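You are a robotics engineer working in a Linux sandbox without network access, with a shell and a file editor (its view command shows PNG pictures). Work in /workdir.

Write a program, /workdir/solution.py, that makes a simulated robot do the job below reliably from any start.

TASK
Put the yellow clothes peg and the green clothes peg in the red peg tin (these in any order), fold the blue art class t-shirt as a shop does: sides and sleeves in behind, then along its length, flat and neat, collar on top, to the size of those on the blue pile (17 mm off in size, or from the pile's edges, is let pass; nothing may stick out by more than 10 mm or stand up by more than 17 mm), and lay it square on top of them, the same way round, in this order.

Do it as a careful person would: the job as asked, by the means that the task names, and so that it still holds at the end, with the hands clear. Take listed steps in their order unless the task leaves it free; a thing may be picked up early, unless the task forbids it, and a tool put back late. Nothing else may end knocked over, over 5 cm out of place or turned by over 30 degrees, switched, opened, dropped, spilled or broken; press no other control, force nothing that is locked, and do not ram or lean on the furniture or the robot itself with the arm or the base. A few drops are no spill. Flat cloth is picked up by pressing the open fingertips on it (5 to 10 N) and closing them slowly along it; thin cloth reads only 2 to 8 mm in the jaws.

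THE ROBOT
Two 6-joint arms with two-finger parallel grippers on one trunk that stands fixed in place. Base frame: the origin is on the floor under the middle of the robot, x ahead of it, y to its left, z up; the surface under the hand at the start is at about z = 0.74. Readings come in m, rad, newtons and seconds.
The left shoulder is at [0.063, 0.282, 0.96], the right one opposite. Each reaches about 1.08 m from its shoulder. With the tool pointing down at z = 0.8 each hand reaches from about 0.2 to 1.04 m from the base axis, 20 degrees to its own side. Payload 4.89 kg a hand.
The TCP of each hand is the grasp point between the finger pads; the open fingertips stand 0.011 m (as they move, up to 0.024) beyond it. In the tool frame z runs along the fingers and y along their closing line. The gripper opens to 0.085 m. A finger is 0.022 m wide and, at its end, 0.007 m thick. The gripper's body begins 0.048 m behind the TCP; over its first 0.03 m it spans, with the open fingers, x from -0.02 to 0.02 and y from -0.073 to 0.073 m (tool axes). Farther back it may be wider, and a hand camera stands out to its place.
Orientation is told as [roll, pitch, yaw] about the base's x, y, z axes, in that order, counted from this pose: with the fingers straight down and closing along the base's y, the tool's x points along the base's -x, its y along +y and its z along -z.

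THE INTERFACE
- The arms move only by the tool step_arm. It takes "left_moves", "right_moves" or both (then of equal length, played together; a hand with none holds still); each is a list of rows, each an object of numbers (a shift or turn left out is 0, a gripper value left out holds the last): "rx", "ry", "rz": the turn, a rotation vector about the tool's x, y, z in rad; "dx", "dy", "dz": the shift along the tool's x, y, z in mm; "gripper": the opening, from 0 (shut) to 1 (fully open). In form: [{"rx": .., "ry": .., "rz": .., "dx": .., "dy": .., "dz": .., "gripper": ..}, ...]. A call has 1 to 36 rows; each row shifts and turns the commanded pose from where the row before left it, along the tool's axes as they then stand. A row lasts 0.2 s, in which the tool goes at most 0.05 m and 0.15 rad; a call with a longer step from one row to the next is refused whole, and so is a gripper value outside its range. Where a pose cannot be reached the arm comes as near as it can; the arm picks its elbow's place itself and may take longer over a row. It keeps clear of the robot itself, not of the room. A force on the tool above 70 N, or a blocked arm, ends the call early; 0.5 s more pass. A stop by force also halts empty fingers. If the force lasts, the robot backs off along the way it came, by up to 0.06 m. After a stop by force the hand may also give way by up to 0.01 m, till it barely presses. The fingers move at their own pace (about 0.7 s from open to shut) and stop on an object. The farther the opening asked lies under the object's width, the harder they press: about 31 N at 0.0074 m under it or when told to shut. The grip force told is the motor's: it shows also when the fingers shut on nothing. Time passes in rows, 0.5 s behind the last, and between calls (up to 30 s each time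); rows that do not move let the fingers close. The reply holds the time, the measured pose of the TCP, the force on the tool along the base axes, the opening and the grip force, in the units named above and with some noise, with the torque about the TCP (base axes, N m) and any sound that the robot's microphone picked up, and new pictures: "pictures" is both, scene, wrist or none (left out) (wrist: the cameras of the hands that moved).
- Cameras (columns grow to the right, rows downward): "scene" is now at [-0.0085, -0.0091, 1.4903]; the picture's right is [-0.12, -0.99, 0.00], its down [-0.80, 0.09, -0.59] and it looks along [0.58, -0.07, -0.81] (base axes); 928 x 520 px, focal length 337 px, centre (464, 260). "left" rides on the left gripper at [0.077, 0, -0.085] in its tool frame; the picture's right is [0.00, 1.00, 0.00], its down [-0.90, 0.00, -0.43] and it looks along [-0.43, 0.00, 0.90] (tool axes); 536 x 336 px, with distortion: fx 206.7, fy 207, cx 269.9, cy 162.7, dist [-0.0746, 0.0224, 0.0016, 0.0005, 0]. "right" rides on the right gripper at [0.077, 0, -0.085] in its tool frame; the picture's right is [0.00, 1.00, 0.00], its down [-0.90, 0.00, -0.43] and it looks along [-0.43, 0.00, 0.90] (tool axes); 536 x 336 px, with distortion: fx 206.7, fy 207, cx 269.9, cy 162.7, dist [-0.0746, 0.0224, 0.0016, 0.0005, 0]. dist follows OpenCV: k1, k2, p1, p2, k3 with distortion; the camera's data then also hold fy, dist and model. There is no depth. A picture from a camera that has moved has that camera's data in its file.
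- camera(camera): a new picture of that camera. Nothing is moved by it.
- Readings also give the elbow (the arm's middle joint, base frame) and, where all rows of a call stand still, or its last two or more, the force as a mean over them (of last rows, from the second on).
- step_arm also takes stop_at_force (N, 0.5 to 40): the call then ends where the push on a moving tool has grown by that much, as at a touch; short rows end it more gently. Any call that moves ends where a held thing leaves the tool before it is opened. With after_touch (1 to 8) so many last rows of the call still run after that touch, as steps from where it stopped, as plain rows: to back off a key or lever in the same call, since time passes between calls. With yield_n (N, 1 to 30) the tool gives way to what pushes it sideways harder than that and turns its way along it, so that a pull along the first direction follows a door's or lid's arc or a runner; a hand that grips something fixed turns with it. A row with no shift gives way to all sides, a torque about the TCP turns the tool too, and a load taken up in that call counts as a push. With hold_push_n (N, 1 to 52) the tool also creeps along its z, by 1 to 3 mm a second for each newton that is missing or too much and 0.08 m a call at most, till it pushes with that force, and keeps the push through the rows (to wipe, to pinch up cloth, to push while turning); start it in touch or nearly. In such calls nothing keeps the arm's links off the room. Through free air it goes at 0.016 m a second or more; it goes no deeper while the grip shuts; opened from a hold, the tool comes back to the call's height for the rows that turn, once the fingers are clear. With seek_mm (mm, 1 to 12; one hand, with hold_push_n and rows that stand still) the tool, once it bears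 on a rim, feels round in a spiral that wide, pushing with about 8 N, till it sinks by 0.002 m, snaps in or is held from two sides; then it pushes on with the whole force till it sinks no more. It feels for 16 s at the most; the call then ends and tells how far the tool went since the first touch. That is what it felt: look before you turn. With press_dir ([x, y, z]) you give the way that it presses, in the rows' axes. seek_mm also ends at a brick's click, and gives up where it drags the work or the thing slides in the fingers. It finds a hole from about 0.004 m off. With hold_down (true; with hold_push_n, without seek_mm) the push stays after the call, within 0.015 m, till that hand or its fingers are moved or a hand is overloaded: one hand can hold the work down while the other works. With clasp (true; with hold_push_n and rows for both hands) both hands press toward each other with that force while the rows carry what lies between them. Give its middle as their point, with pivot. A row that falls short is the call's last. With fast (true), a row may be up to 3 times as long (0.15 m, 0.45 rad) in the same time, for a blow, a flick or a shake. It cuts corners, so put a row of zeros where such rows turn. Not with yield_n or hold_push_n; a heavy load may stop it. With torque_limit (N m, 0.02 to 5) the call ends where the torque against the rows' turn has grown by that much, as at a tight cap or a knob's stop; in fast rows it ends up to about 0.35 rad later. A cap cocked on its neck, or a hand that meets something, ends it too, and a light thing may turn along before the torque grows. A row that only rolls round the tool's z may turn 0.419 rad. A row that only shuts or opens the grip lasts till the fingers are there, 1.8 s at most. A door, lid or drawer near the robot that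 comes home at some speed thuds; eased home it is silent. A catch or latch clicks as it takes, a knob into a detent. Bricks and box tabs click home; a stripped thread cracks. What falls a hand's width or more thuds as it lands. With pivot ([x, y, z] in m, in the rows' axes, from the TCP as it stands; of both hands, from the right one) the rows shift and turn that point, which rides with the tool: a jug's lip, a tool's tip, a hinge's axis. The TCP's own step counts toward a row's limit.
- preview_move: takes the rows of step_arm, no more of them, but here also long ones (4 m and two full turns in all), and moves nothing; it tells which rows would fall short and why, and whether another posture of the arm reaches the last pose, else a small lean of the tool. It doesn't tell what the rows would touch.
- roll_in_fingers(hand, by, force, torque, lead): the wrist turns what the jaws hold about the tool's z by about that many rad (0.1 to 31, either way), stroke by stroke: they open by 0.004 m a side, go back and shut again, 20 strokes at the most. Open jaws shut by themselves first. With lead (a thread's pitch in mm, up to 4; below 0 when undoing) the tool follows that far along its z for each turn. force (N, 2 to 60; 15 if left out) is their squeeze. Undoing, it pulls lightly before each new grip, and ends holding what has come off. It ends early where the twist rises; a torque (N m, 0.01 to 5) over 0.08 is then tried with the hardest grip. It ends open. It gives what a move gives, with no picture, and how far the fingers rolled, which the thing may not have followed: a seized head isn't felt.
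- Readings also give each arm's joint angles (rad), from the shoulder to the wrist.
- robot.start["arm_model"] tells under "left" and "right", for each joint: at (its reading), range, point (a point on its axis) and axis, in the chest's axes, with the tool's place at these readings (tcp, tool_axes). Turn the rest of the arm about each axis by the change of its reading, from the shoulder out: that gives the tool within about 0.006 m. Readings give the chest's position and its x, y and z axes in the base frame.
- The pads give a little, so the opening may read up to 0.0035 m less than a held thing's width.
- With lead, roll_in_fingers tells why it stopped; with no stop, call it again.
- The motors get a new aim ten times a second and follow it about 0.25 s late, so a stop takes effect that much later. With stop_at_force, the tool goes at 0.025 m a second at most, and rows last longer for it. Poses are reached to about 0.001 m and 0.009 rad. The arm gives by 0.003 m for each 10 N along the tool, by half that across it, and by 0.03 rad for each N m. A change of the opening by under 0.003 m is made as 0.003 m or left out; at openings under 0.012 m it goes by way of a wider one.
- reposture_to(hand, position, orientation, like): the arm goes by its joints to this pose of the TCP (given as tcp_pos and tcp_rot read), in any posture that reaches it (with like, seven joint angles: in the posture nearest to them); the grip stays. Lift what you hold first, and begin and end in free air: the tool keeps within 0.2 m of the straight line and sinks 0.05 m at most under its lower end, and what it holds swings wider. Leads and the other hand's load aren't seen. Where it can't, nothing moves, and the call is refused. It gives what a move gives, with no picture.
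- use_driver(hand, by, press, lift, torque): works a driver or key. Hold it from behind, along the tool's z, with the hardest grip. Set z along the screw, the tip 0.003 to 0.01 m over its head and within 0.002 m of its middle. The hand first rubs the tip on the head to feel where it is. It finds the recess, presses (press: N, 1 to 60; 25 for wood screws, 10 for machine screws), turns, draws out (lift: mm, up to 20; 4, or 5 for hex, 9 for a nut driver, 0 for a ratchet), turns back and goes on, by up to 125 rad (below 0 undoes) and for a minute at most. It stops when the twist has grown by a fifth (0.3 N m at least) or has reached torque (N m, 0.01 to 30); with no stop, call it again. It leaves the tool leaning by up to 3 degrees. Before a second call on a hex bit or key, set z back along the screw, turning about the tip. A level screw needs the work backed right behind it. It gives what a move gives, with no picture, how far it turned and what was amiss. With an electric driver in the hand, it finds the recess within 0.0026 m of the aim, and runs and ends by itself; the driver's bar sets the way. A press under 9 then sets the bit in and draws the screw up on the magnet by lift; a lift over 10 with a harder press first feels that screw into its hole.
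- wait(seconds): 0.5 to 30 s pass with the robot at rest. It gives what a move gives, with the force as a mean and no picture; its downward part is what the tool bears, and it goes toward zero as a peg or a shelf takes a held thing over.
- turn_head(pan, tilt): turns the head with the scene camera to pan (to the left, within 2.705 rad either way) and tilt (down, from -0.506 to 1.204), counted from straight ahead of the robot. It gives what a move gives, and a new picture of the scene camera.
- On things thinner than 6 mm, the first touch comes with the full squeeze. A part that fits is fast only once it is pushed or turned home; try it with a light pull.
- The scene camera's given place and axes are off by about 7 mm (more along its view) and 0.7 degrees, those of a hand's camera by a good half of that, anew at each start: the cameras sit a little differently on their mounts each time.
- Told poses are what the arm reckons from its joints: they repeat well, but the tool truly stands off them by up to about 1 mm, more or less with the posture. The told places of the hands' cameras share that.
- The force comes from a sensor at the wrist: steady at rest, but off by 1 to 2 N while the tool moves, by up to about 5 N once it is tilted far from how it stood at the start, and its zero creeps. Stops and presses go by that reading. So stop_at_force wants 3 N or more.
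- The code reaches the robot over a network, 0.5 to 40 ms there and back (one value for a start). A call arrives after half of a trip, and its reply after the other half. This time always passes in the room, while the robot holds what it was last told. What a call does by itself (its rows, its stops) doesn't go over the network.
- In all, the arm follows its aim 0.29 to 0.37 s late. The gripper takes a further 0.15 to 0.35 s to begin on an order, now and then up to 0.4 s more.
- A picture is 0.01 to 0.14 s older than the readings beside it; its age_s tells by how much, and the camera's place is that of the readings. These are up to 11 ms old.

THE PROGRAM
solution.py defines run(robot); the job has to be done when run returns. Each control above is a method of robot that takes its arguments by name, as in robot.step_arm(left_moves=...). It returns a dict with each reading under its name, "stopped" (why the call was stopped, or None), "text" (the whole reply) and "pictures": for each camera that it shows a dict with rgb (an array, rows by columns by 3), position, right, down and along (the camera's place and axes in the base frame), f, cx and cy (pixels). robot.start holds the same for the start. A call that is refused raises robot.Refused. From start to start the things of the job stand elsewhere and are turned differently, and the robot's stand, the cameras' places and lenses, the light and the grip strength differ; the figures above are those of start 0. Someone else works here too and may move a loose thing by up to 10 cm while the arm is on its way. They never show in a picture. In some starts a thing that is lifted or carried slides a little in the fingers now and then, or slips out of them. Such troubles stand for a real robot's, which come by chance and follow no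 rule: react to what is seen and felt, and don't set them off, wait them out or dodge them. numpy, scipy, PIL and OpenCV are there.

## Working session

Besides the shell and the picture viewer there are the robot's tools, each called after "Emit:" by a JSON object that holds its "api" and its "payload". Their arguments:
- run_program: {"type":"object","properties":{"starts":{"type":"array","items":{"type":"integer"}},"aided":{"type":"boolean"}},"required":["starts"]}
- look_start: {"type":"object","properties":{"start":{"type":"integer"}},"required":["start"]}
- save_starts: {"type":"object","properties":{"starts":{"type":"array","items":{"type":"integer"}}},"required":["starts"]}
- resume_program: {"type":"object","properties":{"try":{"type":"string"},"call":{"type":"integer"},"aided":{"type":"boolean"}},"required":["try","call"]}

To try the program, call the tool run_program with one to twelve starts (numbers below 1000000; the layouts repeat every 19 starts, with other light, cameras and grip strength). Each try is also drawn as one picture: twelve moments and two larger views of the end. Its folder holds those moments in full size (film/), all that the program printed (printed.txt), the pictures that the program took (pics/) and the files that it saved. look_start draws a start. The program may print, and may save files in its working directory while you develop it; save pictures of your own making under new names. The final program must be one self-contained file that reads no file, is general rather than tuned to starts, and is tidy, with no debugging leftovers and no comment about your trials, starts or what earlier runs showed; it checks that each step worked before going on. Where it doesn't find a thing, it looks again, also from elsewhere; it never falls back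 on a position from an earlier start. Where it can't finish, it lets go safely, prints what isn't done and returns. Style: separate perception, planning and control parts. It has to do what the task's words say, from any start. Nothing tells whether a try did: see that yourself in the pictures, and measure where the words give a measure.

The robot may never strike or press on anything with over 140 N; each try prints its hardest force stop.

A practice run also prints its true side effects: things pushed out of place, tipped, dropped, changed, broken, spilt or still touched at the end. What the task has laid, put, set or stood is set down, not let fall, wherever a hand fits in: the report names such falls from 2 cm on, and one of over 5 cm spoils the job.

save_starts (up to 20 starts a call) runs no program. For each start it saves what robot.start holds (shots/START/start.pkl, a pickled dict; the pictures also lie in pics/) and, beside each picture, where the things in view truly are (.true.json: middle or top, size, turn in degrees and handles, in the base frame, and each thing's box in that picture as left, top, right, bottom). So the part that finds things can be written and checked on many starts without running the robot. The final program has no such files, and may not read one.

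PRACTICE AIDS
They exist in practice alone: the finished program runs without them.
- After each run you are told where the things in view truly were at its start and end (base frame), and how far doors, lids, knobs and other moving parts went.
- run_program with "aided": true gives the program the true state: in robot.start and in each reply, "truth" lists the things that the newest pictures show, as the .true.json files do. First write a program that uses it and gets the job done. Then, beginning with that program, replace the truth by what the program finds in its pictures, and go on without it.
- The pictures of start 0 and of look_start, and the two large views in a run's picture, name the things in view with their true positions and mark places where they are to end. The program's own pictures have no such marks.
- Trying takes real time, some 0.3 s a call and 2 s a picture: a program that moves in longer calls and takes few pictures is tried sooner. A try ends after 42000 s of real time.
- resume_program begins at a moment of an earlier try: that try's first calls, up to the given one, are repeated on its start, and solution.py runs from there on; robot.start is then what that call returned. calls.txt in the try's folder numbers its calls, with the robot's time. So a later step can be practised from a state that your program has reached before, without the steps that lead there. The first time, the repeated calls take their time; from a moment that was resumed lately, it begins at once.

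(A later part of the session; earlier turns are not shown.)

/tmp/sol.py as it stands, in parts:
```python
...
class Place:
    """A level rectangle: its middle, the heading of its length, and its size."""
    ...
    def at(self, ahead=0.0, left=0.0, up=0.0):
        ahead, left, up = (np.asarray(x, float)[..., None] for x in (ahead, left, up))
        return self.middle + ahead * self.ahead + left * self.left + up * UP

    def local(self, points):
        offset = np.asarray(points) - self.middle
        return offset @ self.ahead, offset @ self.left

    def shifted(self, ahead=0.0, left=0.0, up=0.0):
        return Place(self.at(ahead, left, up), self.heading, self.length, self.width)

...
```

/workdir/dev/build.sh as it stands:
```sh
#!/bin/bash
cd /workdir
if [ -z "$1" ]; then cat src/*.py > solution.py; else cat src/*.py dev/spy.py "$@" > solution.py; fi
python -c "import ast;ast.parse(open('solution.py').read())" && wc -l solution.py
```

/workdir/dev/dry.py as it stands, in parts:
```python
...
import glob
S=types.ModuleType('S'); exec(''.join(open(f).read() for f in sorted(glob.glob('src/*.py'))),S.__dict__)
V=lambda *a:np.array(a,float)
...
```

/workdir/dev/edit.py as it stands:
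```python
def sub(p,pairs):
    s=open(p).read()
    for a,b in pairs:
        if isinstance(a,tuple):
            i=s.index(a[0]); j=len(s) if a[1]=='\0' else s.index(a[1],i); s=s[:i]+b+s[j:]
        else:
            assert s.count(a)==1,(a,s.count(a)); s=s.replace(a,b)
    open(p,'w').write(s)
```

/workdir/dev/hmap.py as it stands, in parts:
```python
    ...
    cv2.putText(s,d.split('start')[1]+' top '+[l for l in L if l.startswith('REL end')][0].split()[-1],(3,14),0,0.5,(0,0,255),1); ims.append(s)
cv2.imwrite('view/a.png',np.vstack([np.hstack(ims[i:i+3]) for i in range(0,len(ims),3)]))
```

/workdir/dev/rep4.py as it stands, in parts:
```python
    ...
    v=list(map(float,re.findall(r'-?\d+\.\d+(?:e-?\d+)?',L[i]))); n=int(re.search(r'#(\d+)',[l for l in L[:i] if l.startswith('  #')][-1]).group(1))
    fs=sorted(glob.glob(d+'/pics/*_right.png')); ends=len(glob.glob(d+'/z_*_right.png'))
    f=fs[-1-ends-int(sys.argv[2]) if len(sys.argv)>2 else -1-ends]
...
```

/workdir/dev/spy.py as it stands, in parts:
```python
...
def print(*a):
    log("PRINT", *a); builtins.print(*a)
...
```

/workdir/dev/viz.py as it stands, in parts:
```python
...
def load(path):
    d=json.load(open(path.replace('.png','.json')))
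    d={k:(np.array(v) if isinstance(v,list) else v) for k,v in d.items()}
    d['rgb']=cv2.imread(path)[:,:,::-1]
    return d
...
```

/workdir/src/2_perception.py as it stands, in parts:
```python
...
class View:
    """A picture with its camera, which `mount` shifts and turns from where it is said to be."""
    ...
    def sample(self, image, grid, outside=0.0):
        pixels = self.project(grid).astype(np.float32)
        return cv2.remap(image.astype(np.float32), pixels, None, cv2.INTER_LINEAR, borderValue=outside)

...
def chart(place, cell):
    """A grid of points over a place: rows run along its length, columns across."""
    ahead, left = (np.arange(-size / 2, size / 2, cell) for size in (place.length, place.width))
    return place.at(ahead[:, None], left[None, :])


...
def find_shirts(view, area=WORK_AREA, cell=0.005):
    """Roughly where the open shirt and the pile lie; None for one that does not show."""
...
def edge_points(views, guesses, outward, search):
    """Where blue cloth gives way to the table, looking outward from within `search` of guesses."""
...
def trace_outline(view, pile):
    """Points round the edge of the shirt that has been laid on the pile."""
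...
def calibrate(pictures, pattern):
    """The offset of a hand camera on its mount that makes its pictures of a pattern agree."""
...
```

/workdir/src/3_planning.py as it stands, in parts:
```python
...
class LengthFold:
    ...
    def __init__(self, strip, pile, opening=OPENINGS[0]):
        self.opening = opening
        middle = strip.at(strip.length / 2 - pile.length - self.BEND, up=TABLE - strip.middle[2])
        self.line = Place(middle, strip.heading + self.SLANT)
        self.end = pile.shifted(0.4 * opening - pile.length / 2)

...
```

View /workdir/runs/029_start1036/film.png

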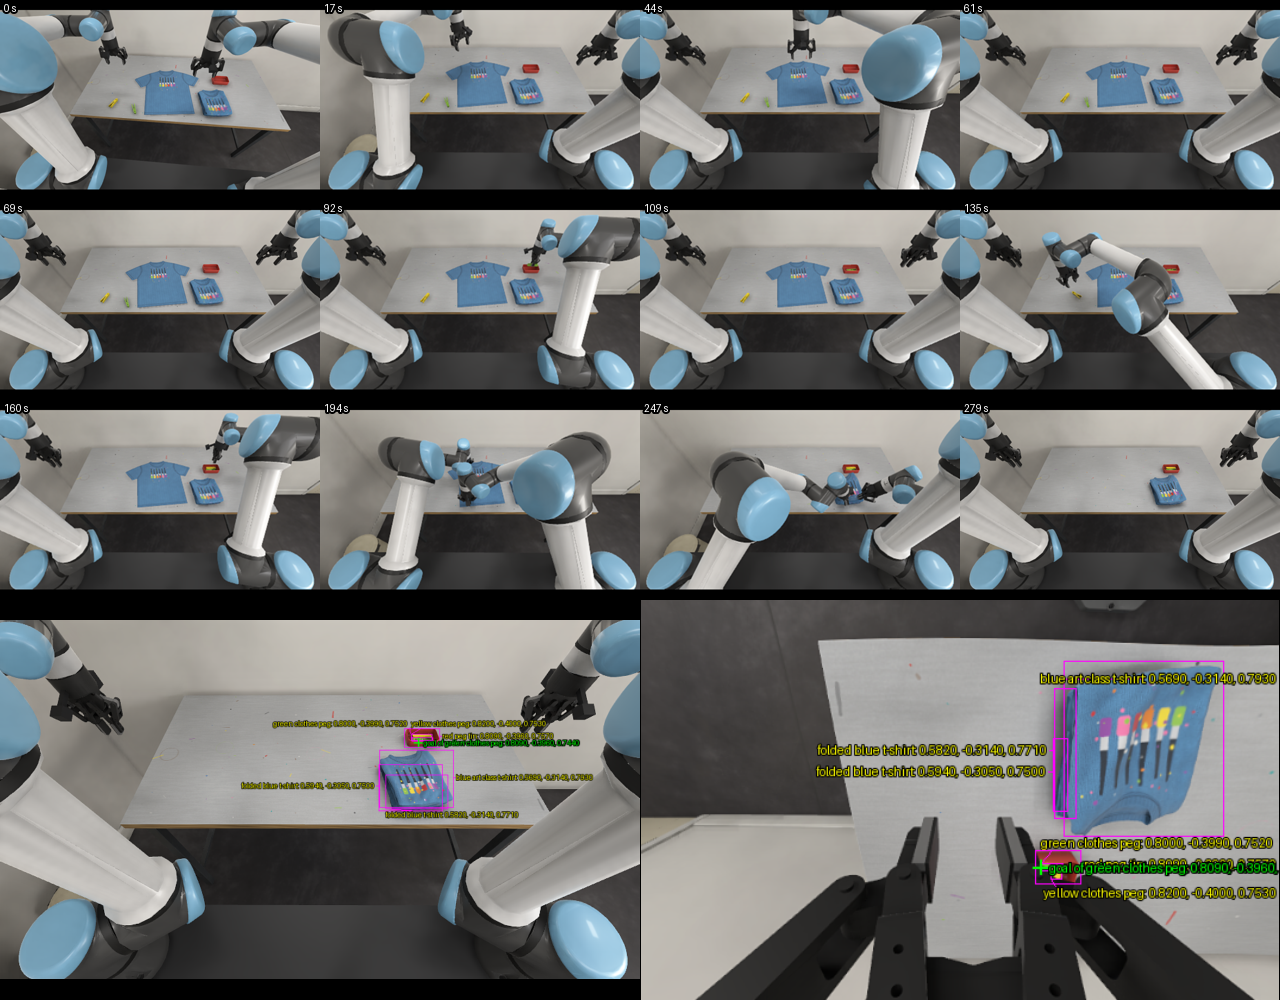

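```bash
cd /workdir && cat > dev/rep5.py <<'EOF'
# usage: rep5.py RUN "start:x,y,yaw ..."  -> view/a.png, measures from the program's own last pictures
import sys,glob,types,re; sys.path.insert(0,'dev')
from viz import *
S=types.ModuleType('S'); exec(''.join(open(f).read() for f in sorted(glob.glob('src/*.py'))),S.__dict__)
run=sys.argv[1]; ims=[]
for item in sys.argv[2].split():
    n,v=item.split(':'); x,y,yaw=map(float,v.split(','))
    d=f'runs/{run}_start{n}'; R=sorted(glob.glob(d+'/pics/*_right.png'))[1:]
    sc=[f for f in sorted(glob.glob(d+'/pics/*_scene.png'))][1]
    body=S.find_shirts(S.View(load(sc)))[0]
    mount=S.calibrate([load(f) for f in R[:3]],S.Place(body.at(0.08,up=S.CLOTH),body.heading,0.2,0.24))
    pile=S.Place((x,y,0.782),np.radians(yaw+90),0.229,0.189)
    mid,a,b=[S.View(load(f),mount) for f in R[-3:]]
    o=S.trace_outline(mid,pile); A,B=pile.local(o)
    # patchwise stereo heights
    H=[]
    hs=np.arange(0.785,0.835,0.001)
    for pa in np.arange(-0.085,0.07,0.02):
        for pb in np.arange(-0.06,0.061,0.02):
            sc_=[]
            for h in hs:
                g=S.chart(S.Place((*pile.at(pa,pb)[:2],h),pile.heading,0.03,0.03),0.001)
                f,s=(v.sample(v.rgb.mean(2),g,np.nan) for v in (a,b))
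                sc_.append((np.corrcoef(f.ravel(),s.ravel())[0,1],f.std()))
            sc_=np.array(sc_); k=sc_[:,0].argmax()
            if sc_[k,0]>0.9 and sc_[k,1]>10: H.append(hs[k])
    H=np.array(H)
    print(n,'edges-pile mm near %+.0f far %+.0f left %+.0f right %+.0f | size %+.0f %+.0f | print over pile top: med %.0f max %.0f (n=%d)'%(
      *(1000*np.array([-A.min()-.1145,A.max()-.1145,B.max()-.0945,-B.min()-.0945,np.ptp(A)-.229,np.ptp(B)-.189,np.median(H)-.782,H.max()-.782])),len(H)))
    g=pile.at(np.arange(.15,-.15,-.0008)[:,None],np.arange(.14,-.14,-.0008)[None,:],0.013)
    im=np.ascontiguousarray(mid.sample(mid.rgb[:,:,::-1],g).astype(np.uint8))
    f=lambda a,b:(int((0.14-b)/0.0008),int((0.15-a)/0.0008))
    cv2.rectangle(im,f(0.1145,0.0945),f(-0.1145,-0.0945),(0,255,255),1); cv2.putText(im,n,(3,14),0,0.45,(0,0,255),1)
    ims.append(im)
n=min(len(ims),4)
while len(ims)%n: ims.append(np.zeros_like(ims[0]))
cv2.imwrite('view/a.png',np.vstack([np.hstack(ims[i:i+n]) for i in range(0,len(ims),n)]))
EOF
python dev/rep5.py 029 "1036:0.582,-0.314,-83 1037:0.582,-0.332,-96 1038:0.497,-0.233,-100 1039:0.618,-0.23,-86 1040:0.54,-0.374,-86.5 1041:0.549,-0.477,-92 1042:0.643,-0.368,-74 1043:0.658,-0.315,-86 1044:0.641,-0.238,-105 1045:0.492,-0.389,-82 1046:0.584,-0.368,-95 1047:0.611,-0.296,-80"
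```

```text
1036 edges-pile mm near +7 far +1 left +2 right -4 | size +8 -2 | print over pile top: med 18 max 29 (n=44)
1037 edges-pile mm near +4 far -3 left -3 right -1 | size +1 -4 | print over pile top: med 26 max 33 (n=42)
1038 edges-pile mm near +8 far +1 left +4 right +4 | size +8 +8 | print over pile top: med 23 max 30 (n=43)
1039 edges-pile mm near +8 far +1 left +3 right +3 | size +10 +6 | print over pile top: med 24 max 32 (n=42)
1040 edges-pile mm near +7 far -3 left -3 right -1 | size +4 -4 | print over pile top: med 24 max 29 (n=42)
1041 edges-pile mm near +6 far -0 left -3 right -1 | size +5 -4 | print over pile top: med 20 max 27 (n=43)
1042 edges-pile mm near +9 far +1 left +7 right -2 | size +10 +5 | print over pile top: med 24 max 29 (n=45)
1043 edges-pile mm near +6 far -1 left -2 right +7 | size +5 +4 | print over pile top: med 19 max 23 (n=43)
1044 edges-pile mm near +6 far +7 left +6 right -4 | size +13 +2 | print over pile top: med 24 max 29 (n=43)
1045 edges-pile mm near +4 far +0 left +2 right +0 | size +4 +2 | print over pile top: med 20 max 32 (n=41)
1046 edges-pile mm near +2 far +1 left -7 right -2 | size +3 -9 | print over pile top: med 23 max 28 (n=36)
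1047 edges-pile mm near +11 far -1 left +4 right +2 | size +10 +5 | print over pile top: med 18 max 26 (n=42)
```

View /workdir/view/a.png

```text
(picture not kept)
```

```bash
cd /workdir && python - <<'EOF'
import sys; sys.path.insert(0,'dev')
from edit import sub
s=open('dev/rep5.py').read()
if 'triangulated' not in s:
    sub('dev/rep5.py',[("    g=pile.at(np.arange(.15","""    top=pile.shifted(up=0.012); T=[]
    for sign,stations in ((-1,np.arange(-0.06,0.061,0.02)),):
        for b0 in stations:
            L=[]
            for v in (a,mid,b):
                e=S.edge_points([v],top.at(sign*top.length/2,b0+np.linspace(-0.008,0.008,9)),sign*top.ahead,0.03)
                if len(e): L.append((np.median(top.local(e)[0]),top.local(v.position)[0],v.position[2]-top.middle[2]))
            if len(L)==3:
                L=np.array(L); k=(L[:,0]-L[:,1])/L[:,2]   # seen = true + rise*k
                rise,true=np.polyfit(k,L[:,0],1); T.append((sign*true-.1145,rise+0.012))
    T=np.array(T); print('     triangulated near edge beyond the pile: mean %+.1f max %+.1f at height %.0f'%(1000*T[:,0].mean(),1000*T[:,0].max(),1000*T[:,1].mean()))
    g=pile.at(np.arange(.15""")])
EOF
echo "1036:0.582,-0.314,-83 1037:0.582,-0.332,-96 1038:0.497,-0.233,-100 1039:0.618,-0.23,-86 1040:0.54,-0.374,-86.5 1041:0.549,-0.477,-92 1042:0.643,-0.368,-74 1043:0.658,-0.315,-86 1044:0.641,-0.238,-105 1045:0.492,-0.389,-82 1046:0.584,-0.368,-95 1047:0.611,-0.296,-80" > dev/p029.txt; python dev/rep5.py 029 "$(cat dev/p029.txt)"; for r in 025 027; do grep -h "^REL end" runs/${r}_*/log.txt | cut -c1-200; done
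```

```text
1036 edges-pile mm near +7 far +1 left +2 right -4 | size +8 -2 | print over pile top: med 18 max 29 (n=44)
     triangulated near edge beyond the pile: mean +3.2 max +5.5 at height 16
1037 edges-pile mm near +4 far -3 left -3 right -1 | size +1 -4 | print over pile top: med 26 max 33 (n=42)
     triangulated near edge beyond the pile: mean -0.6 max +2.8 at height 15
1038 edges-pile mm near +8 far +1 left +4 right +4 | size +8 +8 | print over pile top: med 23 max 30 (n=43)
     triangulated near edge beyond the pile: mean +5.1 max +7.4 at height 15
1039 edges-pile mm near +8 far +1 left +3 right +3 | size +10 +6 | print over pile top: med 24 max 32 (n=42)
     triangulated near edge beyond the pile: mean +3.7 max +5.9 at height 19
1040 edges-pile mm near +7 far -3 left -3 right -1 | size +4 -4 | print over pile top: med 24 max 29 (n=42)
     triangulated near edge beyond the pile: mean +4.0 max +7.7 at height 14
1041 edges-pile mm near +6 far -0 left -3 right -1 | size +5 -4 | print over pile top: med 20 max 27 (n=43)
     triangulated near edge beyond the pile: mean +3.3 max +5.6 at height 11
1042 edges-pile mm near +9 far +1 left +7 right -2 | size +10 +5 | print over pile top: med 24 max 29 (n=45)
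     triangulated near edge beyond the pile: mean +3.6 max +5.1 at height 17
1043 edges-pile mm near +6 far -1 left -2 right +7 | size +5 +4 | print over pile top: med 19 max 23 (n=43)
     triangulated near edge beyond the pile: mean +2.5 max +5.1 at height 15
1044 edges-pile mm near +6 far +7 left +6 right -4 | size +13 +2 | print over pile top: med 24 max 29 (n=43)
     triangulated near edge beyond the pile: mean +1.8 max +2.6 at height 15
1045 edges-pile mm near +4 far +0 left +2 right +0 | size +4 +2 | print over pile top: med 20 max 32 (n=41)
     triangulated near edge beyond the pile: mean +0.5 max +3.1 at height 15
1046 edges-pile mm near +2 far +1 left -7 right -2 | size +3 -9 | print over pile top: med 23 max 28 (n=36)
     triangulated near edge beyond the pile: mean -3.2 max -0.3 at height 19
1047 edges-pile mm near +11 far -1 left +4 right +2 | size +10 +5 | print over pile top: med 18 max 26 (n=42)
     triangulated near edge beyond the pile: mean +8.4 max +10.0 at height 16
REL end corners (-107,-85,8) (103,-90,4) (94,92,3) (-104,83,18) own (72,24,13) (64,-9,15) (53,37,13) (54,-35,25) neck (106,-15,1) mid (-10,0,13) top 35
REL end corners (-109,75,23) (-104,-88,12) (111,-88,8) (90,100,2) own (67,14,6) (64,-4,15) (50,54,18) (36,-42,17) neck (106,7,1) mid (-7,0,14) top 35
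REL end corners (-104,-89,13) (111,-93,2) (107,88,13) (-110,76,20) own (66,56,13) (68,-3,11) (51,43,14) (50,-31,16) neck (113,0,0) mid (-6,1,12) top 30
REL end corners (-110,79,13) (-113,-82,11) (108,-85,6) (95,87,0) own (79,23,7) (62,5,8) (42,61,17) (26,-44,14) neck (109,-1,10) mid (-11,0,13) top 36
REL end corners (-113,82,22) (-114,-84,3) (99,-90,15) (91,87,4) own (62,9,10) (56,4,12) (43,47,13) (29,-44,19) neck (95,-8,1) mid (-15,-3,13) top 37
REL end corners (-111,75,17) (-107,-84,6) (99,-100,5) (95,89,3) own (72,18,1) (59,5,7) (48,42,12) (48,-34,19) neck (103,-4,1) mid (-12,0,13) top 35
REL end corners (-103,-87,10) (106,-88,12) (101,89,13) (-107,81,12) own (73,14,19) (69,1,9) (42,44,11) (41,-38,16) neck (105,0,1) mid (-10,0,13) top 35
REL end corners (-112,-87,28) (102,-88,13) (89,96,0) (-114,79,17) own (65,7,5) (61,-27,10) (48,24,18) (35,-54,19) neck (101,0,1) mid (-15,-4,12) top 31
REL end corners (-102,89,21) (-109,-87,10) (96,-93,8) (90,91,4) own (75,24,3) (74,-7,12) (40,44,15) (29,-50,15) neck (101,-6,1) mid (-12,0,13) top 32
REL end corners (-109,78,13) (-111,-81,16) (109,-86,8) (97,99,10) own (64,25,10) (68,-15,9) (55,13,6) (30,-41,13) neck (108,11,1) mid (-9,1,12) top 33
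REL end corners (-114,82,11) (-106,-85,19) (96,-76,3) (91,94,-1) own (59,12,9) (63,-27,5) (45,13,5) (33,-51,23) neck (102,0,5) mid (-12,-1,13) top 34
REL end corners (-107,75,25) (-111,-82,7) (110,-93,8) (98,94,14) own (79,31,8) (71,-3,8) (52,52,10) (41,-44,14) neck (111,-3,1) mid (-7,0,12) top 30
REL end corners (-109,84,15) (-113,-83,8) (89,-98,10) (95,86,7) own (66,19,4) (85,-27,7) (49,29,17) (29,-49,14) neck (100,-13,1) mid (-12,-1,11) top 28
REL end corners (-106,-86,17) (103,-86,14) (92,90,10) (-108,86,17) own (79,37,3) (69,-8,10) (48,42,15) (32,-51,20) neck (101,-8,1) mid (-11,1,12) top 30
REL end corners (-111,85,20) (-115,-84,15) (96,-97,8) (91,93,14) own (60,14,11) (74,-8,6) (38,17,5) (30,-45,14) neck (101,-6,1) mid (-14,-1,11) top 28
REL end corners (-107,89,21) (-108,-88,8) (112,-69,5) (92,102,-2) own (68,18,9) (60,-1,9) (43,17,6) (39,-40,19) neck (107,6,1) mid (-10,6,13) top 33
REL end corners (-111,76,23) (-108,-88,10) (97,-97,12) (90,87,10) own (74,25,5) (78,-17,6) (36,48,14) (24,-42,17) neck (99,-9,1) mid (-13,-2,12) top 30
REL end corners (-115,74,24) (-107,-83,13) (101,-90,5) (95,86,16) own (84,49,7) (75,1,6) (38,55,15) (24,-42,17) neck (103,-1,1) mid (-13,0,13) top 31
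REL end corners (-109,-86,6) (95,-99,7) (92,89,9) (-115,75,20) own (83,34,7) (74,-19,4) (51,42,15) (25,-55,17) neck (102,0,1) mid (-12,-2,12) top 30
REL end corners (-130,247,-29) (19,155,-40) (228,483,-36) (76,571,-35) own (-79,208,-40) (-40,189,-41) (53,504,-41) (142,437,-37) neck (158,533,-40) mid (57,377,-35) top -9
REL end corners (-114,75,24) (-117,-91,17) (97,-92,9) (90,90,9) own (72,13,9) (58,-16,11) (43,24,10) (28,-24,22) neck (98,-9,1) mid (-15,-4,11) top 31
REL end corners (-109,-86,15) (98,-93,12) (94,93,7) (-108,88,17) own (78,34,5) (76,-29,9) (44,47,18) (39,-46,16) neck (101,-5,1) mid (-11,0,12) top 29
REL end corners (-107,84,18) (-114,-83,12) (97,-98,4) (95,86,8) own (79,25,7) (74,-12,5) (46,51,9) (36,-40,14) neck (102,-12,1) mid (-10,-1,12) top 30
REL end corners (-111,86,20) (-109,-89,15) (102,-89,14) (94,85,11) own (74,21,7) (67,-11,16) (43,35,14) (27,-55,15) neck (100,-13,1) mid (-14,-1,12) top 31
```

```bash
cd /workdir && python - <<'EOF'
import sys; sys.path.insert(0,'dev')
from edit import sub
if '0.44 * opening' not in open('src/3_planning.py').read():
    sub('src/3_planning.py',[("pile.shifted(0.4 * opening - pile.length / 2)","pile.shifted(0.44 * opening - pile.length / 2)")])
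EOF
dev/build.sh && diff dev/solution_v1.py solution.py; python dev/dry.py | cut -c1-230; for d in runs/029_*; do echo $d $(grep -c turn_head $d/calls.txt); done
```

```text
1177 solution.py
683c683
<         self.end = pile.shifted(0.4 * opening - pile.length / 2)
---
>         self.end = pile.shifted(0.44 * opening - pile.length / 2)
0 t=273 calls 93 pics 36 cpu 2 {'strip': ([0.6, 0.06], 50), 'end': 'Done: the pegs are in the tin and the t-shirt lies folded on the pile.'} []
1 t=276 calls 93 pics 36 cpu 3 {'strip': ([0.7, 0.06], 50), 'end': 'Done: the pegs are in the tin and the t-shirt lies folded on the pile.'} []
2 t=310 calls 113 pics 40 cpu 5 {'relay': [[0.6, 0.27], [0.6, 0.27]], 'strip': ([0.7, 0.11], 50), 'end': 'Done: the pegs are in the tin and the t-shirt lies folded on the pile.'} []
3 t=290 calls 103 pics 38 cpu 7 {'relay': [[0.75, -0.15]], 'strip': ([0.73, 0.15], 40), 'end': 'Done: the pegs are in the tin and the t-shirt lies folded on the pile.'} []
4 t=292 calls 103 pics 38 cpu 5 {'relay': [[0.64, 0.23]], 'strip': ([0.72, 0.05], 50), 'end': 'Done: the pegs are in the tin and the t-shirt lies folded on the pile.'} []
5 t=308 calls 113 pics 40 cpu 9 {'relay': [[0.47, 0.08], [0.47, 0.08]], 'strip': ([0.69, 0.2], 40), 'end': 'Done: the pegs are in the tin and the t-shirt lies folded on the pile.'} []
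6 t=315 calls 113 pics 40 cpu 11 {'relay': [[0.47, 0.35], [0.71, -0.09]], 'strip': ([0.67, 0.17], 50), 'end': 'Done: the pegs are in the tin and the t-shirt lies folded on the pile.'} []
7 t=310 calls 113 pics 40 cpu 5 {'relay': [[0.62, 0.26], [0.62, 0.26]], 'strip': ([0.78, 0.14], 20), 'end': 'Done: the pegs are in the tin and the t-shirt lies folded on the pile.'} []
8 t=302 calls 103 pics 38 cpu 3 {'relay': [[0.64, 0.24]], 'strip': ([0.8, 0.14], 20), 'end': 'Done: the pegs are in the tin and the t-shirt lies folded on the pile.'} ['call 62 move/move_cloth -0.002']
9 t=317 calls 113 pics 40 cpu 3 {'relay': [[0.63, 0.39], [0.67, 0.35]], 'strip': ([0.79, 0.15], 20), 'end': 'Done: the pegs are in the tin and the t-shirt lies folded on the pile.'} ['call 73 move/fold_sides -0.002']
10 t=292 calls 103 pics 38 cpu 3 {'relay': [[0.56, 0.31]], 'strip': ([0.7, 0.11], 50), 'end': 'Done: the pegs are in the tin and the t-shirt lies folded on the pile.'} []
11 t=275 calls 93 pics 36 cpu 2 {'strip': ([0.7, 0.1], 50), 'end': 'Done: the pegs are in the tin and the t-shirt lies folded on the pile.'} []
12 t=283 calls 103 pics 38 cpu 2 {'relay': [[0.49, 0.35]], 'strip': ([0.61, 0.17], 60), 'end': 'Done: the pegs are in the tin and the t-shirt lies folded on the pile.'} []
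13 t=312 calls 113 pics 40 cpu 5 {'relay': [[0.62, 0.39], [0.62, 0.39]], 'strip': ([0.72, 0.17], 40), 'end': 'Done: the pegs are in the tin and the t-shirt lies folded on the pile.'} []
14 t=276 calls 93 pics 36 cpu 4 {'strip': ([0.7, 0.09], 50), 'end': 'Done: the pegs are in the tin and the t-shirt lies folded on the pile.'} []
15 t=277 calls 93 pics 36 cpu 3 {'strip': ([0.65, 0.04], 50), 'end': 'Done: the pegs are in the tin and the t-shirt lies folded on the pile.'} []
16 t=294 calls 103 pics 38 cpu 5 {'relay': [[0.57, 0.27]], 'strip': ([0.73, 0.15], 40), 'end': 'Done: the pegs are in the tin and the t-shirt lies folded on the pile.'} []
17 t=310 calls 113 pics 40 cpu 5 {'relay': [[0.62, 0.26], [0.62, 0.26]], 'strip': ([0.76, 0.08], 40), 'end': 'Done: the pegs are in the tin and the t-shirt lies folded on the pile.'} []
18 t=312 calls 113 pics 40 cpu 6 {'relay': [[0.71, -0.08], [0.73, -0.1]], 'strip': ([0.73, 0.16], 40), 'end': 'Done: the pegs are in the tin and the t-shirt lies folded on the pile.'} []
runs/029_start1036 6
runs/029_start1037 6
runs/029_start1038 6
runs/029_start1039 6
runs/029_start1040 6
runs/029_start1041 6
runs/029_start1042 6
runs/029_start1043 6
runs/029_start1044 6
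runs/029_start1045 6
runs/029_start1046 6
runs/029_start1047 6
```

Emit:
{"api": "run_program", "payload": {"starts": [1048,1049,1050,1051,1052,1053,1054,1055,1056,1057,1058,1059]}}

```text
start 1048: the program ran to its end; ended at 281 s after 152 calls; force stops 0; side effects: none; picture: runs/030_start1048/film.png
truly, at the start (base frame, m): yellow clothes peg middle [0.534, 0.413, 0.748], turned -97.0 degrees; peg tin top [0.86, -0.295, 0.744], turned -90.0 degrees; green clothes peg middle [0.816, 0.453, 0.748], turned 172.0 degrees; blue art class t-shirt middle [0.784, 0.099, 0.742], its own corners (two of the hem, then the upper outer ends) [[0.539, 0.244, 0.742], [0.568, -0.087, 0.742], [0.92, -0.143, 0.743], [0.876, 0.36, 0.743]], the middle of its top edge [0.986, 0.116, 0.742], 100% lying open; folded blue t-shirt middle [0.627, -0.307, 0.771], turned -93.0 degrees; folded blue t-shirt middle [0.637, -0.306, 0.75], turned -95.0 degrees
truly, at the end (base frame, m): yellow clothes peg middle [0.848, -0.303, 0.752], turned 90.0 degrees; peg tin top [0.858, -0.295, 0.744], turned -90.0 degrees; green clothes peg middle [0.873, -0.295, 0.753], turned 86.0 degrees; blue art class t-shirt middle [0.614, -0.306, 0.795], its own corners (two of the hem, then the upper outer ends) [[0.709, -0.273, 0.793], [0.703, -0.32, 0.787], [0.671, -0.254, 0.792], [0.648, -0.353, 0.796]], the middle of its top edge [0.727, -0.314, 0.783], 27% lying open; folded blue t-shirt middle [0.627, -0.307, 0.771], turned -93.0 degrees; folded blue t-shirt middle [0.637, -0.306, 0.75], turned -95.0 degrees
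Done: the pegs are in the tin and the t-shirt lies folded on the pile.

start 1049: the program ran to its end; ended at 289 s after 152 calls; force stops 0; side effects: none; picture: runs/030_start1049/film.png
truly, at the start (base frame, m): yellow clothes peg middle [0.643, 0.248, 0.748], turned 174.0 degrees; peg tin top [0.86, -0.395, 0.744], turned -90.0 degrees; green clothes peg middle [0.752, 0.34, 0.748], turned -152.0 degrees; blue art class t-shirt middle [0.756, 0.011, 0.742], its own corners (two of the hem, then the upper outer ends) [[0.508, 0.152, 0.742], [0.543, -0.179, 0.742], [0.897, -0.228, 0.743], [0.844, 0.274, 0.743]], the middle of its top edge [0.958, 0.032, 0.742], 100% lying open; folded blue t-shirt middle [0.622, -0.405, 0.771], turned -93.0 degrees; folded blue t-shirt middle [0.632, -0.405, 0.75], turned -96.0 degrees
truly, at the end (base frame, m): yellow clothes peg middle [0.847, -0.397, 0.752], turned 90.0 degrees; peg tin top [0.857, -0.395, 0.744], turned -90.0 degrees; green clothes peg middle [0.878, -0.396, 0.753], turned 89.0 degrees; blue art class t-shirt middle [0.615, -0.407, 0.793], its own corners (two of the hem, then the upper outer ends) [[0.703, -0.37, 0.793], [0.704, -0.432, 0.789], [0.676, -0.363, 0.795], [0.663, -0.451, 0.799]], the middle of its top edge [0.727, -0.418, 0.783], 27% lying open; folded blue t-shirt middle [0.622, -0.405, 0.771], turned -93.0 degrees; folded blue t-shirt middle [0.632, -0.405, 0.75], turned -96.0 degrees; red peg tin middle [0.857, -0.395, 0.757], turned -90.0 degrees
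Done: the pegs are in the tin and the t-shirt lies folded on the pile.

start 1050: the program ran to its end; ended at 318 s after 167 calls; force stops 0; side effects: none; picture: runs/030_start1050/film.png
truly, at the start (base frame, m): yellow clothes peg middle [0.629, 0.566, 0.748], turned -178.0 degrees; peg tin top [0.81, -0.245, 0.744], turned -90.0 degrees; green clothes peg middle [0.861, 0.486, 0.748], turned 175.0 degrees; blue art class t-shirt middle [0.756, 0.175, 0.742], its own corners (two of the hem, then the upper outer ends) [[0.505, 0.309, 0.742], [0.549, -0.021, 0.742], [0.903, -0.06, 0.743], [0.836, 0.44, 0.743]], the middle of its top edge [0.957, 0.202, 0.742], 100% lying open; folded blue t-shirt middle [0.58, -0.187, 0.771], turned -97.0 degrees; folded blue t-shirt middle [0.59, -0.191, 0.75], turned -100.0 degrees; red peg tin middle [0.81, -0.245, 0.757], turned -90.0 degrees
truly, at the end (base frame, m): yellow clothes peg middle [0.804, -0.243, 0.752], turned -91.0 degrees; peg tin top [0.814, -0.245, 0.744], turned -91.0 degrees; green clothes peg middle [0.835, -0.245, 0.753], turned -89.0 degrees; blue art class t-shirt middle [0.572, -0.186, 0.793], its own corners (two of the hem, then the upper outer ends) [[0.667, -0.162, 0.785], [0.656, -0.21, 0.793], [0.633, -0.144, 0.794], [0.612, -0.241, 0.795]], the middle of its top edge [0.684, -0.207, 0.783], 28% lying open; folded blue t-shirt middle [0.58, -0.187, 0.771], turned -97.0 degrees
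Done: the pegs are in the tin and the t-shirt lies folded on the pile.

start 1051: the program ran to its end; ended at 354 s after 177 calls; force stops 0; side effects: none; picture: runs/030_start1051/film.png
truly, at the start (base frame, m): yellow clothes peg middle [0.572, 0.443, 0.748], turned 107.0 degrees; peg tin top [0.81, -0.245, 0.744], turned -90.0 degrees; green clothes peg middle [0.76, 0.544, 0.748], turned 133.0 degrees; blue art class t-shirt middle [0.761, 0.158, 0.742], its own corners (two of the hem, then the upper outer ends) [[0.513, 0.298, 0.742], [0.549, -0.033, 0.742], [0.903, -0.081, 0.743], [0.847, 0.421, 0.743]], the middle of its top edge [0.963, 0.18, 0.742], 100% lying open; folded blue t-shirt middle [0.579, -0.262, 0.771], turned -83.0 degrees; folded blue t-shirt middle [0.59, -0.253, 0.75], turned -86.0 degrees; red peg tin middle [0.81, -0.245, 0.757], turned -90.0 degrees
truly, at the end (base frame, m): yellow clothes peg middle [0.802, -0.243, 0.752], turned 89.0 degrees; peg tin top [0.811, -0.245, 0.744], turned -91.0 degrees; green clothes peg middle [0.819, -0.243, 0.752], turned -92.0 degrees; blue art class t-shirt middle [0.569, -0.264, 0.793], its own corners (two of the hem, then the upper outer ends) [[0.649, -0.242, 0.797], [0.648, -0.253, 0.796], [0.637, -0.218, 0.793], [0.621, -0.306, 0.799]], the middle of its top edge [0.682, -0.249, 0.783], 28% lying open; folded blue t-shirt middle [0.579, -0.262, 0.771], turned -83.0 degrees; folded blue t-shirt middle [0.59, -0.253, 0.75], turned -86.0 degrees
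Done: the pegs are in the tin and the t-shirt lies folded on the pile.

start 1052: the program ran to its end; ended at 295 s after 152 calls; force stops 0; side effects: none; picture: runs/030_start1052/film.png
truly, at the start (base frame, m): yellow clothes peg middle [0.677, 0.308, 0.748], turned -7.0 degrees; peg tin top [0.91, -0.345, 0.744], turned -90.0 degrees; green clothes peg middle [0.738, 0.432, 0.748], turned 124.0 degrees; blue art class t-shirt middle [0.797, 0.049, 0.742], its own corners (two of the hem, then the upper outer ends) [[0.543, 0.179, 0.742], [0.593, -0.151, 0.742], [0.949, -0.183, 0.743], [0.872, 0.316, 0.743]], the middle of its top edge [0.998, 0.08, 0.742], 100% lying open; folded blue t-shirt middle [0.676, -0.256, 0.771], turned -95.0 degrees; folded blue t-shirt middle [0.686, -0.258, 0.75], turned -98.0 degrees
truly, at the end (base frame, m): yellow clothes peg middle [0.9, -0.35, 0.752], turned -95.0 degrees; peg tin top [0.908, -0.345, 0.744], turned -90.0 degrees; green clothes peg middle [0.93, -0.347, 0.753], turned 91.0 degrees; blue art class t-shirt middle [0.666, -0.257, 0.795], its own corners (two of the hem, then the upper outer ends) [[0.767, -0.228, 0.788], [0.752, -0.273, 0.791], [0.724, -0.213, 0.793], [0.706, -0.306, 0.803]], the middle of its top edge [0.778, -0.273, 0.783], 27% lying open; folded blue t-shirt middle [0.676, -0.256, 0.771], turned -95.0 degrees; folded blue t-shirt middle [0.686, -0.258, 0.75], turned -98.0 degrees
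Done: the pegs are in the tin and the t-shirt lies folded on the pile.

start 1053: the program ran to its end; ended at 292 s after 152 calls; force stops 0; side effects: none; picture: runs/030_start1053/film.png
truly, at the start (base frame, m): yellow clothes peg middle [0.65, 0.241, 0.748], turned -93.0 degrees; peg tin top [0.91, -0.395, 0.744], turned -90.0 degrees; green clothes peg middle [0.787, 0.31, 0.748], turned 137.0 degrees; blue art class t-shirt middle [0.806, 0.011, 0.742], its own corners (two of the hem, then the upper outer ends) [[0.558, 0.152, 0.742], [0.593, -0.179, 0.742], [0.947, -0.228, 0.743], [0.894, 0.274, 0.743]], the middle of its top edge [1.008, 0.032, 0.742], 100% lying open; folded blue t-shirt middle [0.692, -0.342, 0.771], turned -75.0 degrees; folded blue t-shirt middle [0.701, -0.329, 0.75], turned -78.0 degrees; red peg tin middle [0.91, -0.395, 0.757], turned -90.0 degrees
truly, at the end (base frame, m): yellow clothes peg middle [0.898, -0.399, 0.752], turned 91.0 degrees; peg tin top [0.908, -0.395, 0.744], turned -90.0 degrees; green clothes peg middle [0.928, -0.395, 0.753], turned 88.0 degrees; blue art class t-shirt middle [0.673, -0.35, 0.794], its own corners (two of the hem, then the upper outer ends) [[0.751, -0.317, 0.793], [0.764, -0.354, 0.791], [0.712, -0.309, 0.792], [0.728, -0.395, 0.805]], the middle of its top edge [0.789, -0.326, 0.783], 29% lying open; folded blue t-shirt middle [0.691, -0.342, 0.771], turned -75.0 degrees; folded blue t-shirt middle [0.701, -0.329, 0.75], turned -78.0 degrees
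Done: the pegs are in the tin and the t-shirt lies folded on the pile.

start 1054: the program ran to its end; ended at 193 s after 111 calls; force stops 0; side effects: none; picture: runs/030_start1054/film.png
truly, at the start (base frame, m): yellow clothes peg middle [0.636, 0.382, 0.748], turned 61.0 degrees; peg tin top [0.91, -0.295, 0.744], turned -90.0 degrees; green clothes peg middle [0.815, 0.398, 0.748], turned -35.0 degrees; blue art class t-shirt middle [0.852, 0.112, 0.742], its own corners (two of the hem, then the upper outer ends) [[0.615, 0.27, 0.742], [0.627, -0.063, 0.742], [0.976, -0.136, 0.743], [0.957, 0.369, 0.743]], the middle of its top edge [1.055, 0.12, 0.742], 100% lying open; folded blue t-shirt middle [0.68, -0.21, 0.771], turned -82.0 degrees; folded blue t-shirt middle [0.691, -0.199, 0.75], turned -85.0 degrees
truly, at the end (base frame, m): yellow clothes peg middle [0.886, -0.302, 0.752], turned -91.0 degrees; peg tin top [0.906, -0.295, 0.744], turned -90.0 degrees; green clothes peg middle [0.909, -0.294, 0.752], turned -75.0 degrees; blue art class t-shirt middle [0.852, 0.112, 0.742], its own corners (two of the hem, then the upper outer ends) [[0.615, 0.27, 0.742], [0.627, -0.063, 0.742], [0.976, -0.136, 0.743], [0.957, 0.369, 0.743]], the middle of its top edge [1.055, 0.12, 0.742], 100% lying open; folded blue t-shirt middle [0.68, -0.21, 0.771], turned -82.0 degrees
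Stopped, as there is no room to fold the t-shirt.  Not done: fold the t-shirt and lay it on the pile.

start 1055: the program ran to its end; ended at 307 s after 162 calls; force stops 0; side effects: none; picture: runs/030_start1055/film.png
truly, at the start (base frame, m): yellow clothes peg middle [0.534, 0.378, 0.748], turned 156.0 degrees; peg tin top [0.81, -0.395, 0.744], turned -90.0 degrees; green clothes peg middle [0.497, 0.225, 0.748], turned 22.0 degrees; blue art class t-shirt middle [0.706, 0.011, 0.742], its own corners (two of the hem, then the upper outer ends) [[0.458, 0.152, 0.742], [0.493, -0.179, 0.742], [0.847, -0.228, 0.743], [0.794, 0.274, 0.743]], the middle of its top edge [0.908, 0.032, 0.742], 100% lying open; folded blue t-shirt middle [0.586, -0.313, 0.771], turned -83.0 degrees; folded blue t-shirt middle [0.598, -0.304, 0.75], turned -86.0 degrees; red peg tin middle [0.81, -0.395, 0.757], turned -90.0 degrees
truly, at the end (base frame, m): yellow clothes peg middle [0.822, -0.395, 0.752], turned 93.0 degrees; peg tin top [0.811, -0.395, 0.744], turned -89.0 degrees; green clothes peg middle [0.802, -0.398, 0.752], turned -89.0 degrees; blue art class t-shirt middle [0.58, -0.315, 0.793], its own corners (two of the hem, then the upper outer ends) [[0.67, -0.253, 0.789], [0.682, -0.334, 0.79], [0.642, -0.276, 0.793], [0.625, -0.353, 0.795]], the middle of its top edge [0.693, -0.296, 0.783], 29% lying open; folded blue t-shirt middle [0.586, -0.313, 0.771], turned -83.0 degrees; folded blue t-shirt middle [0.598, -0.304, 0.75], turned -86.0 degrees; red peg tin middle [0.811, -0.395, 0.757], turned -89.0 degrees
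Done: the pegs are in the tin and the t-shirt lies folded on the pile.

start 1056: the program ran to its end; ended at 291 s after 147 calls; force stops 0; side effects: none; picture: runs/030_start1056/film.png
truly, at the start (base frame, m): yellow clothes peg middle [0.5, 0.255, 0.748], turned -71.0 degrees; peg tin top [0.81, -0.345, 0.744], turned -90.0 degrees; green clothes peg middle [0.636, 0.276, 0.748], turned 42.0 degrees; blue art class t-shirt middle [0.706, 0.061, 0.742], its own corners (two of the hem, then the upper outer ends) [[0.458, 0.202, 0.742], [0.493, -0.129, 0.742], [0.847, -0.178, 0.743], [0.794, 0.324, 0.743]], the middle of its top edge [0.908, 0.082, 0.742], 100% lying open; folded blue t-shirt middle [0.582, -0.332, 0.771], turned -96.0 degrees; folded blue t-shirt middle [0.592, -0.335, 0.75], turned -99.0 degrees; red peg tin middle [0.81, -0.345, 0.757], turned -90.0 degrees
truly, at the end (base frame, m): yellow clothes peg middle [0.798, -0.346, 0.752], turned 89.0 degrees; peg tin top [0.81, -0.345, 0.744], turned -90.0 degrees; green clothes peg middle [0.818, -0.35, 0.753], turned -90.0 degrees; blue art class t-shirt middle [0.568, -0.333, 0.794], its own corners (two of the hem, then the upper outer ends) [[0.668, -0.306, 0.785], [0.655, -0.352, 0.788], [0.623, -0.291, 0.793], [0.616, -0.38, 0.802]], the middle of its top edge [0.68, -0.352, 0.783], 28% lying open; folded blue t-shirt middle [0.582, -0.332, 0.771], turned -96.0 degrees; folded blue t-shirt middle [0.592, -0.335, 0.75], turned -99.0 degrees; red peg tin middle [0.81, -0.345, 0.757], turned -90.0 degrees
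Done: the pegs are in the tin and the t-shirt lies folded on the pile.

start 1057: the program ran to its end; ended at 275 s after 152 calls; force stops 0; side effects: none; picture: runs/030_start1057/film.png
truly, at the start (base frame, m): yellow clothes peg middle [0.591, 0.358, 0.748], turned -179.0 degrees; peg tin top [0.71, -0.295, 0.744], turned -90.0 degrees; green clothes peg middle [0.629, 0.466, 0.748], turned -10.0 degrees; blue art class t-shirt middle [0.576, 0.111, 0.742], its own corners (two of the hem, then the upper outer ends) [[0.329, 0.253, 0.742], [0.363, -0.078, 0.743], [0.715, -0.128, 0.743], [0.663, 0.371, 0.744]], the middle of its top edge [0.778, 0.131, 0.742], 100% lying open; folded blue t-shirt middle [0.497, -0.233, 0.771], turned -100.0 degrees; folded blue t-shirt middle [0.507, -0.236, 0.75], turned -102.0 degrees; red peg tin middle [0.71, -0.295, 0.757], turned -90.0 degrees
truly, at the end (base frame, m): yellow clothes peg middle [0.7, -0.304, 0.752], turned 90.0 degrees; peg tin top [0.71, -0.295, 0.744], turned -90.0 degrees; green clothes peg middle [0.725, -0.299, 0.752], turned -87.0 degrees; blue art class t-shirt middle [0.482, -0.232, 0.794], its own corners (two of the hem, then the upper outer ends) [[0.569, -0.244, 0.793], [0.562, -0.257, 0.79], [0.539, -0.194, 0.793], [0.524, -0.288, 0.805]], the middle of its top edge [0.596, -0.258, 0.783], 27% lying open; red peg tin middle [0.71, -0.295, 0.757], turned -90.0 degrees; folded blue t-shirt middle [0.497, -0.233, 0.771], turned -100.0 degrees; folded blue t-shirt middle [0.507, -0.236, 0.75], turned -102.0 degrees
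Done: the pegs are in the tin and the t-shirt lies folded on the pile.

start 1058: the program ran to its end; ended at 311 s after 167 calls; force stops 0; side effects: none; picture: runs/030_start1058/film.png
truly, at the start (base frame, m): yellow clothes peg middle [0.618, 0.427, 0.748], turned -30.0 degrees; peg tin top [0.86, -0.245, 0.744], turned -90.0 degrees; green clothes peg middle [0.777, 0.455, 0.748], turned -95.0 degrees; blue art class t-shirt middle [0.767, 0.151, 0.742], its own corners (two of the hem, then the upper outer ends) [[0.526, 0.303, 0.742], [0.546, -0.029, 0.742], [0.897, -0.093, 0.743], [0.866, 0.41, 0.743]], the middle of its top edge [0.97, 0.164, 0.742], 100% lying open; folded blue t-shirt middle [0.618, -0.23, 0.771], turned -86.0 degrees; folded blue t-shirt middle [0.63, -0.224, 0.75], turned -89.0 degrees; red peg tin middle [0.86, -0.245, 0.757], turned -90.0 degrees
truly, at the end (base frame, m): yellow clothes peg middle [0.852, -0.237, 0.752], turned 89.0 degrees; peg tin top [0.861, -0.246, 0.744], turned -91.0 degrees; green clothes peg middle [0.869, -0.238, 0.752], turned -91.0 degrees; blue art class t-shirt middle [0.607, -0.231, 0.794], its own corners (two of the hem, then the upper outer ends) [[0.702, -0.197, 0.795], [0.693, -0.225, 0.798], [0.66, -0.186, 0.793], [0.649, -0.283, 0.799]], the middle of its top edge [0.72, -0.233, 0.783], 28% lying open; folded blue t-shirt middle [0.618, -0.23, 0.771], turned -86.0 degrees; folded blue t-shirt middle [0.63, -0.224, 0.75], turned -89.0 degrees
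Done: the pegs are in the tin and the t-shirt lies folded on the pile.

start 1059: the program ran to its end; ended at 287 s after 152 calls; force stops 0; side effects: none; picture: runs/030_start1059/film.png
truly, at the start (base frame, m): yellow clothes peg middle [0.464, 0.34, 0.748], turned -134.0 degrees; peg tin top [0.76, -0.395, 0.744], turned -90.0 degrees; green clothes peg middle [0.573, 0.289, 0.748], turned -35.0 degrees; blue art class t-shirt middle [0.713, 0.001, 0.742], its own corners (two of the hem, then the upper outer ends) [[0.465, 0.142, 0.742], [0.501, -0.189, 0.742], [0.854, -0.238, 0.743], [0.8, 0.264, 0.743]], the middle of its top edge [0.915, 0.022, 0.742], 100% lying open; folded blue t-shirt middle [0.54, -0.374, 0.771], turned -87.0 degrees; folded blue t-shirt middle [0.552, -0.368, 0.75], turned -89.0 degrees; red peg tin middle [0.76, -0.395, 0.757], turned -90.0 degrees
truly, at the end (base frame, m): yellow clothes peg middle [0.748, -0.397, 0.752], turned 89.0 degrees; peg tin top [0.76, -0.395, 0.744], turned -90.0 degrees; green clothes peg middle [0.775, -0.399, 0.753], turned -96.0 degrees; blue art class t-shirt middle [0.529, -0.376, 0.794], its own corners (two of the hem, then the upper outer ends) [[0.615, -0.348, 0.792], [0.614, -0.375, 0.793], [0.573, -0.323, 0.794], [0.576, -0.428, 0.799]], the middle of its top edge [0.645, -0.379, 0.783], 28% lying open; folded blue t-shirt middle [0.54, -0.374, 0.771], turned -87.0 degrees; folded blue t-shirt middle [0.552, -0.368, 0.75], turned -89.0 degrees; red peg tin middle [0.76, -0.395, 0.757], turned -90.0 degrees
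Done: the pegs are in the tin and the t-shirt lies folded on the pile.
```

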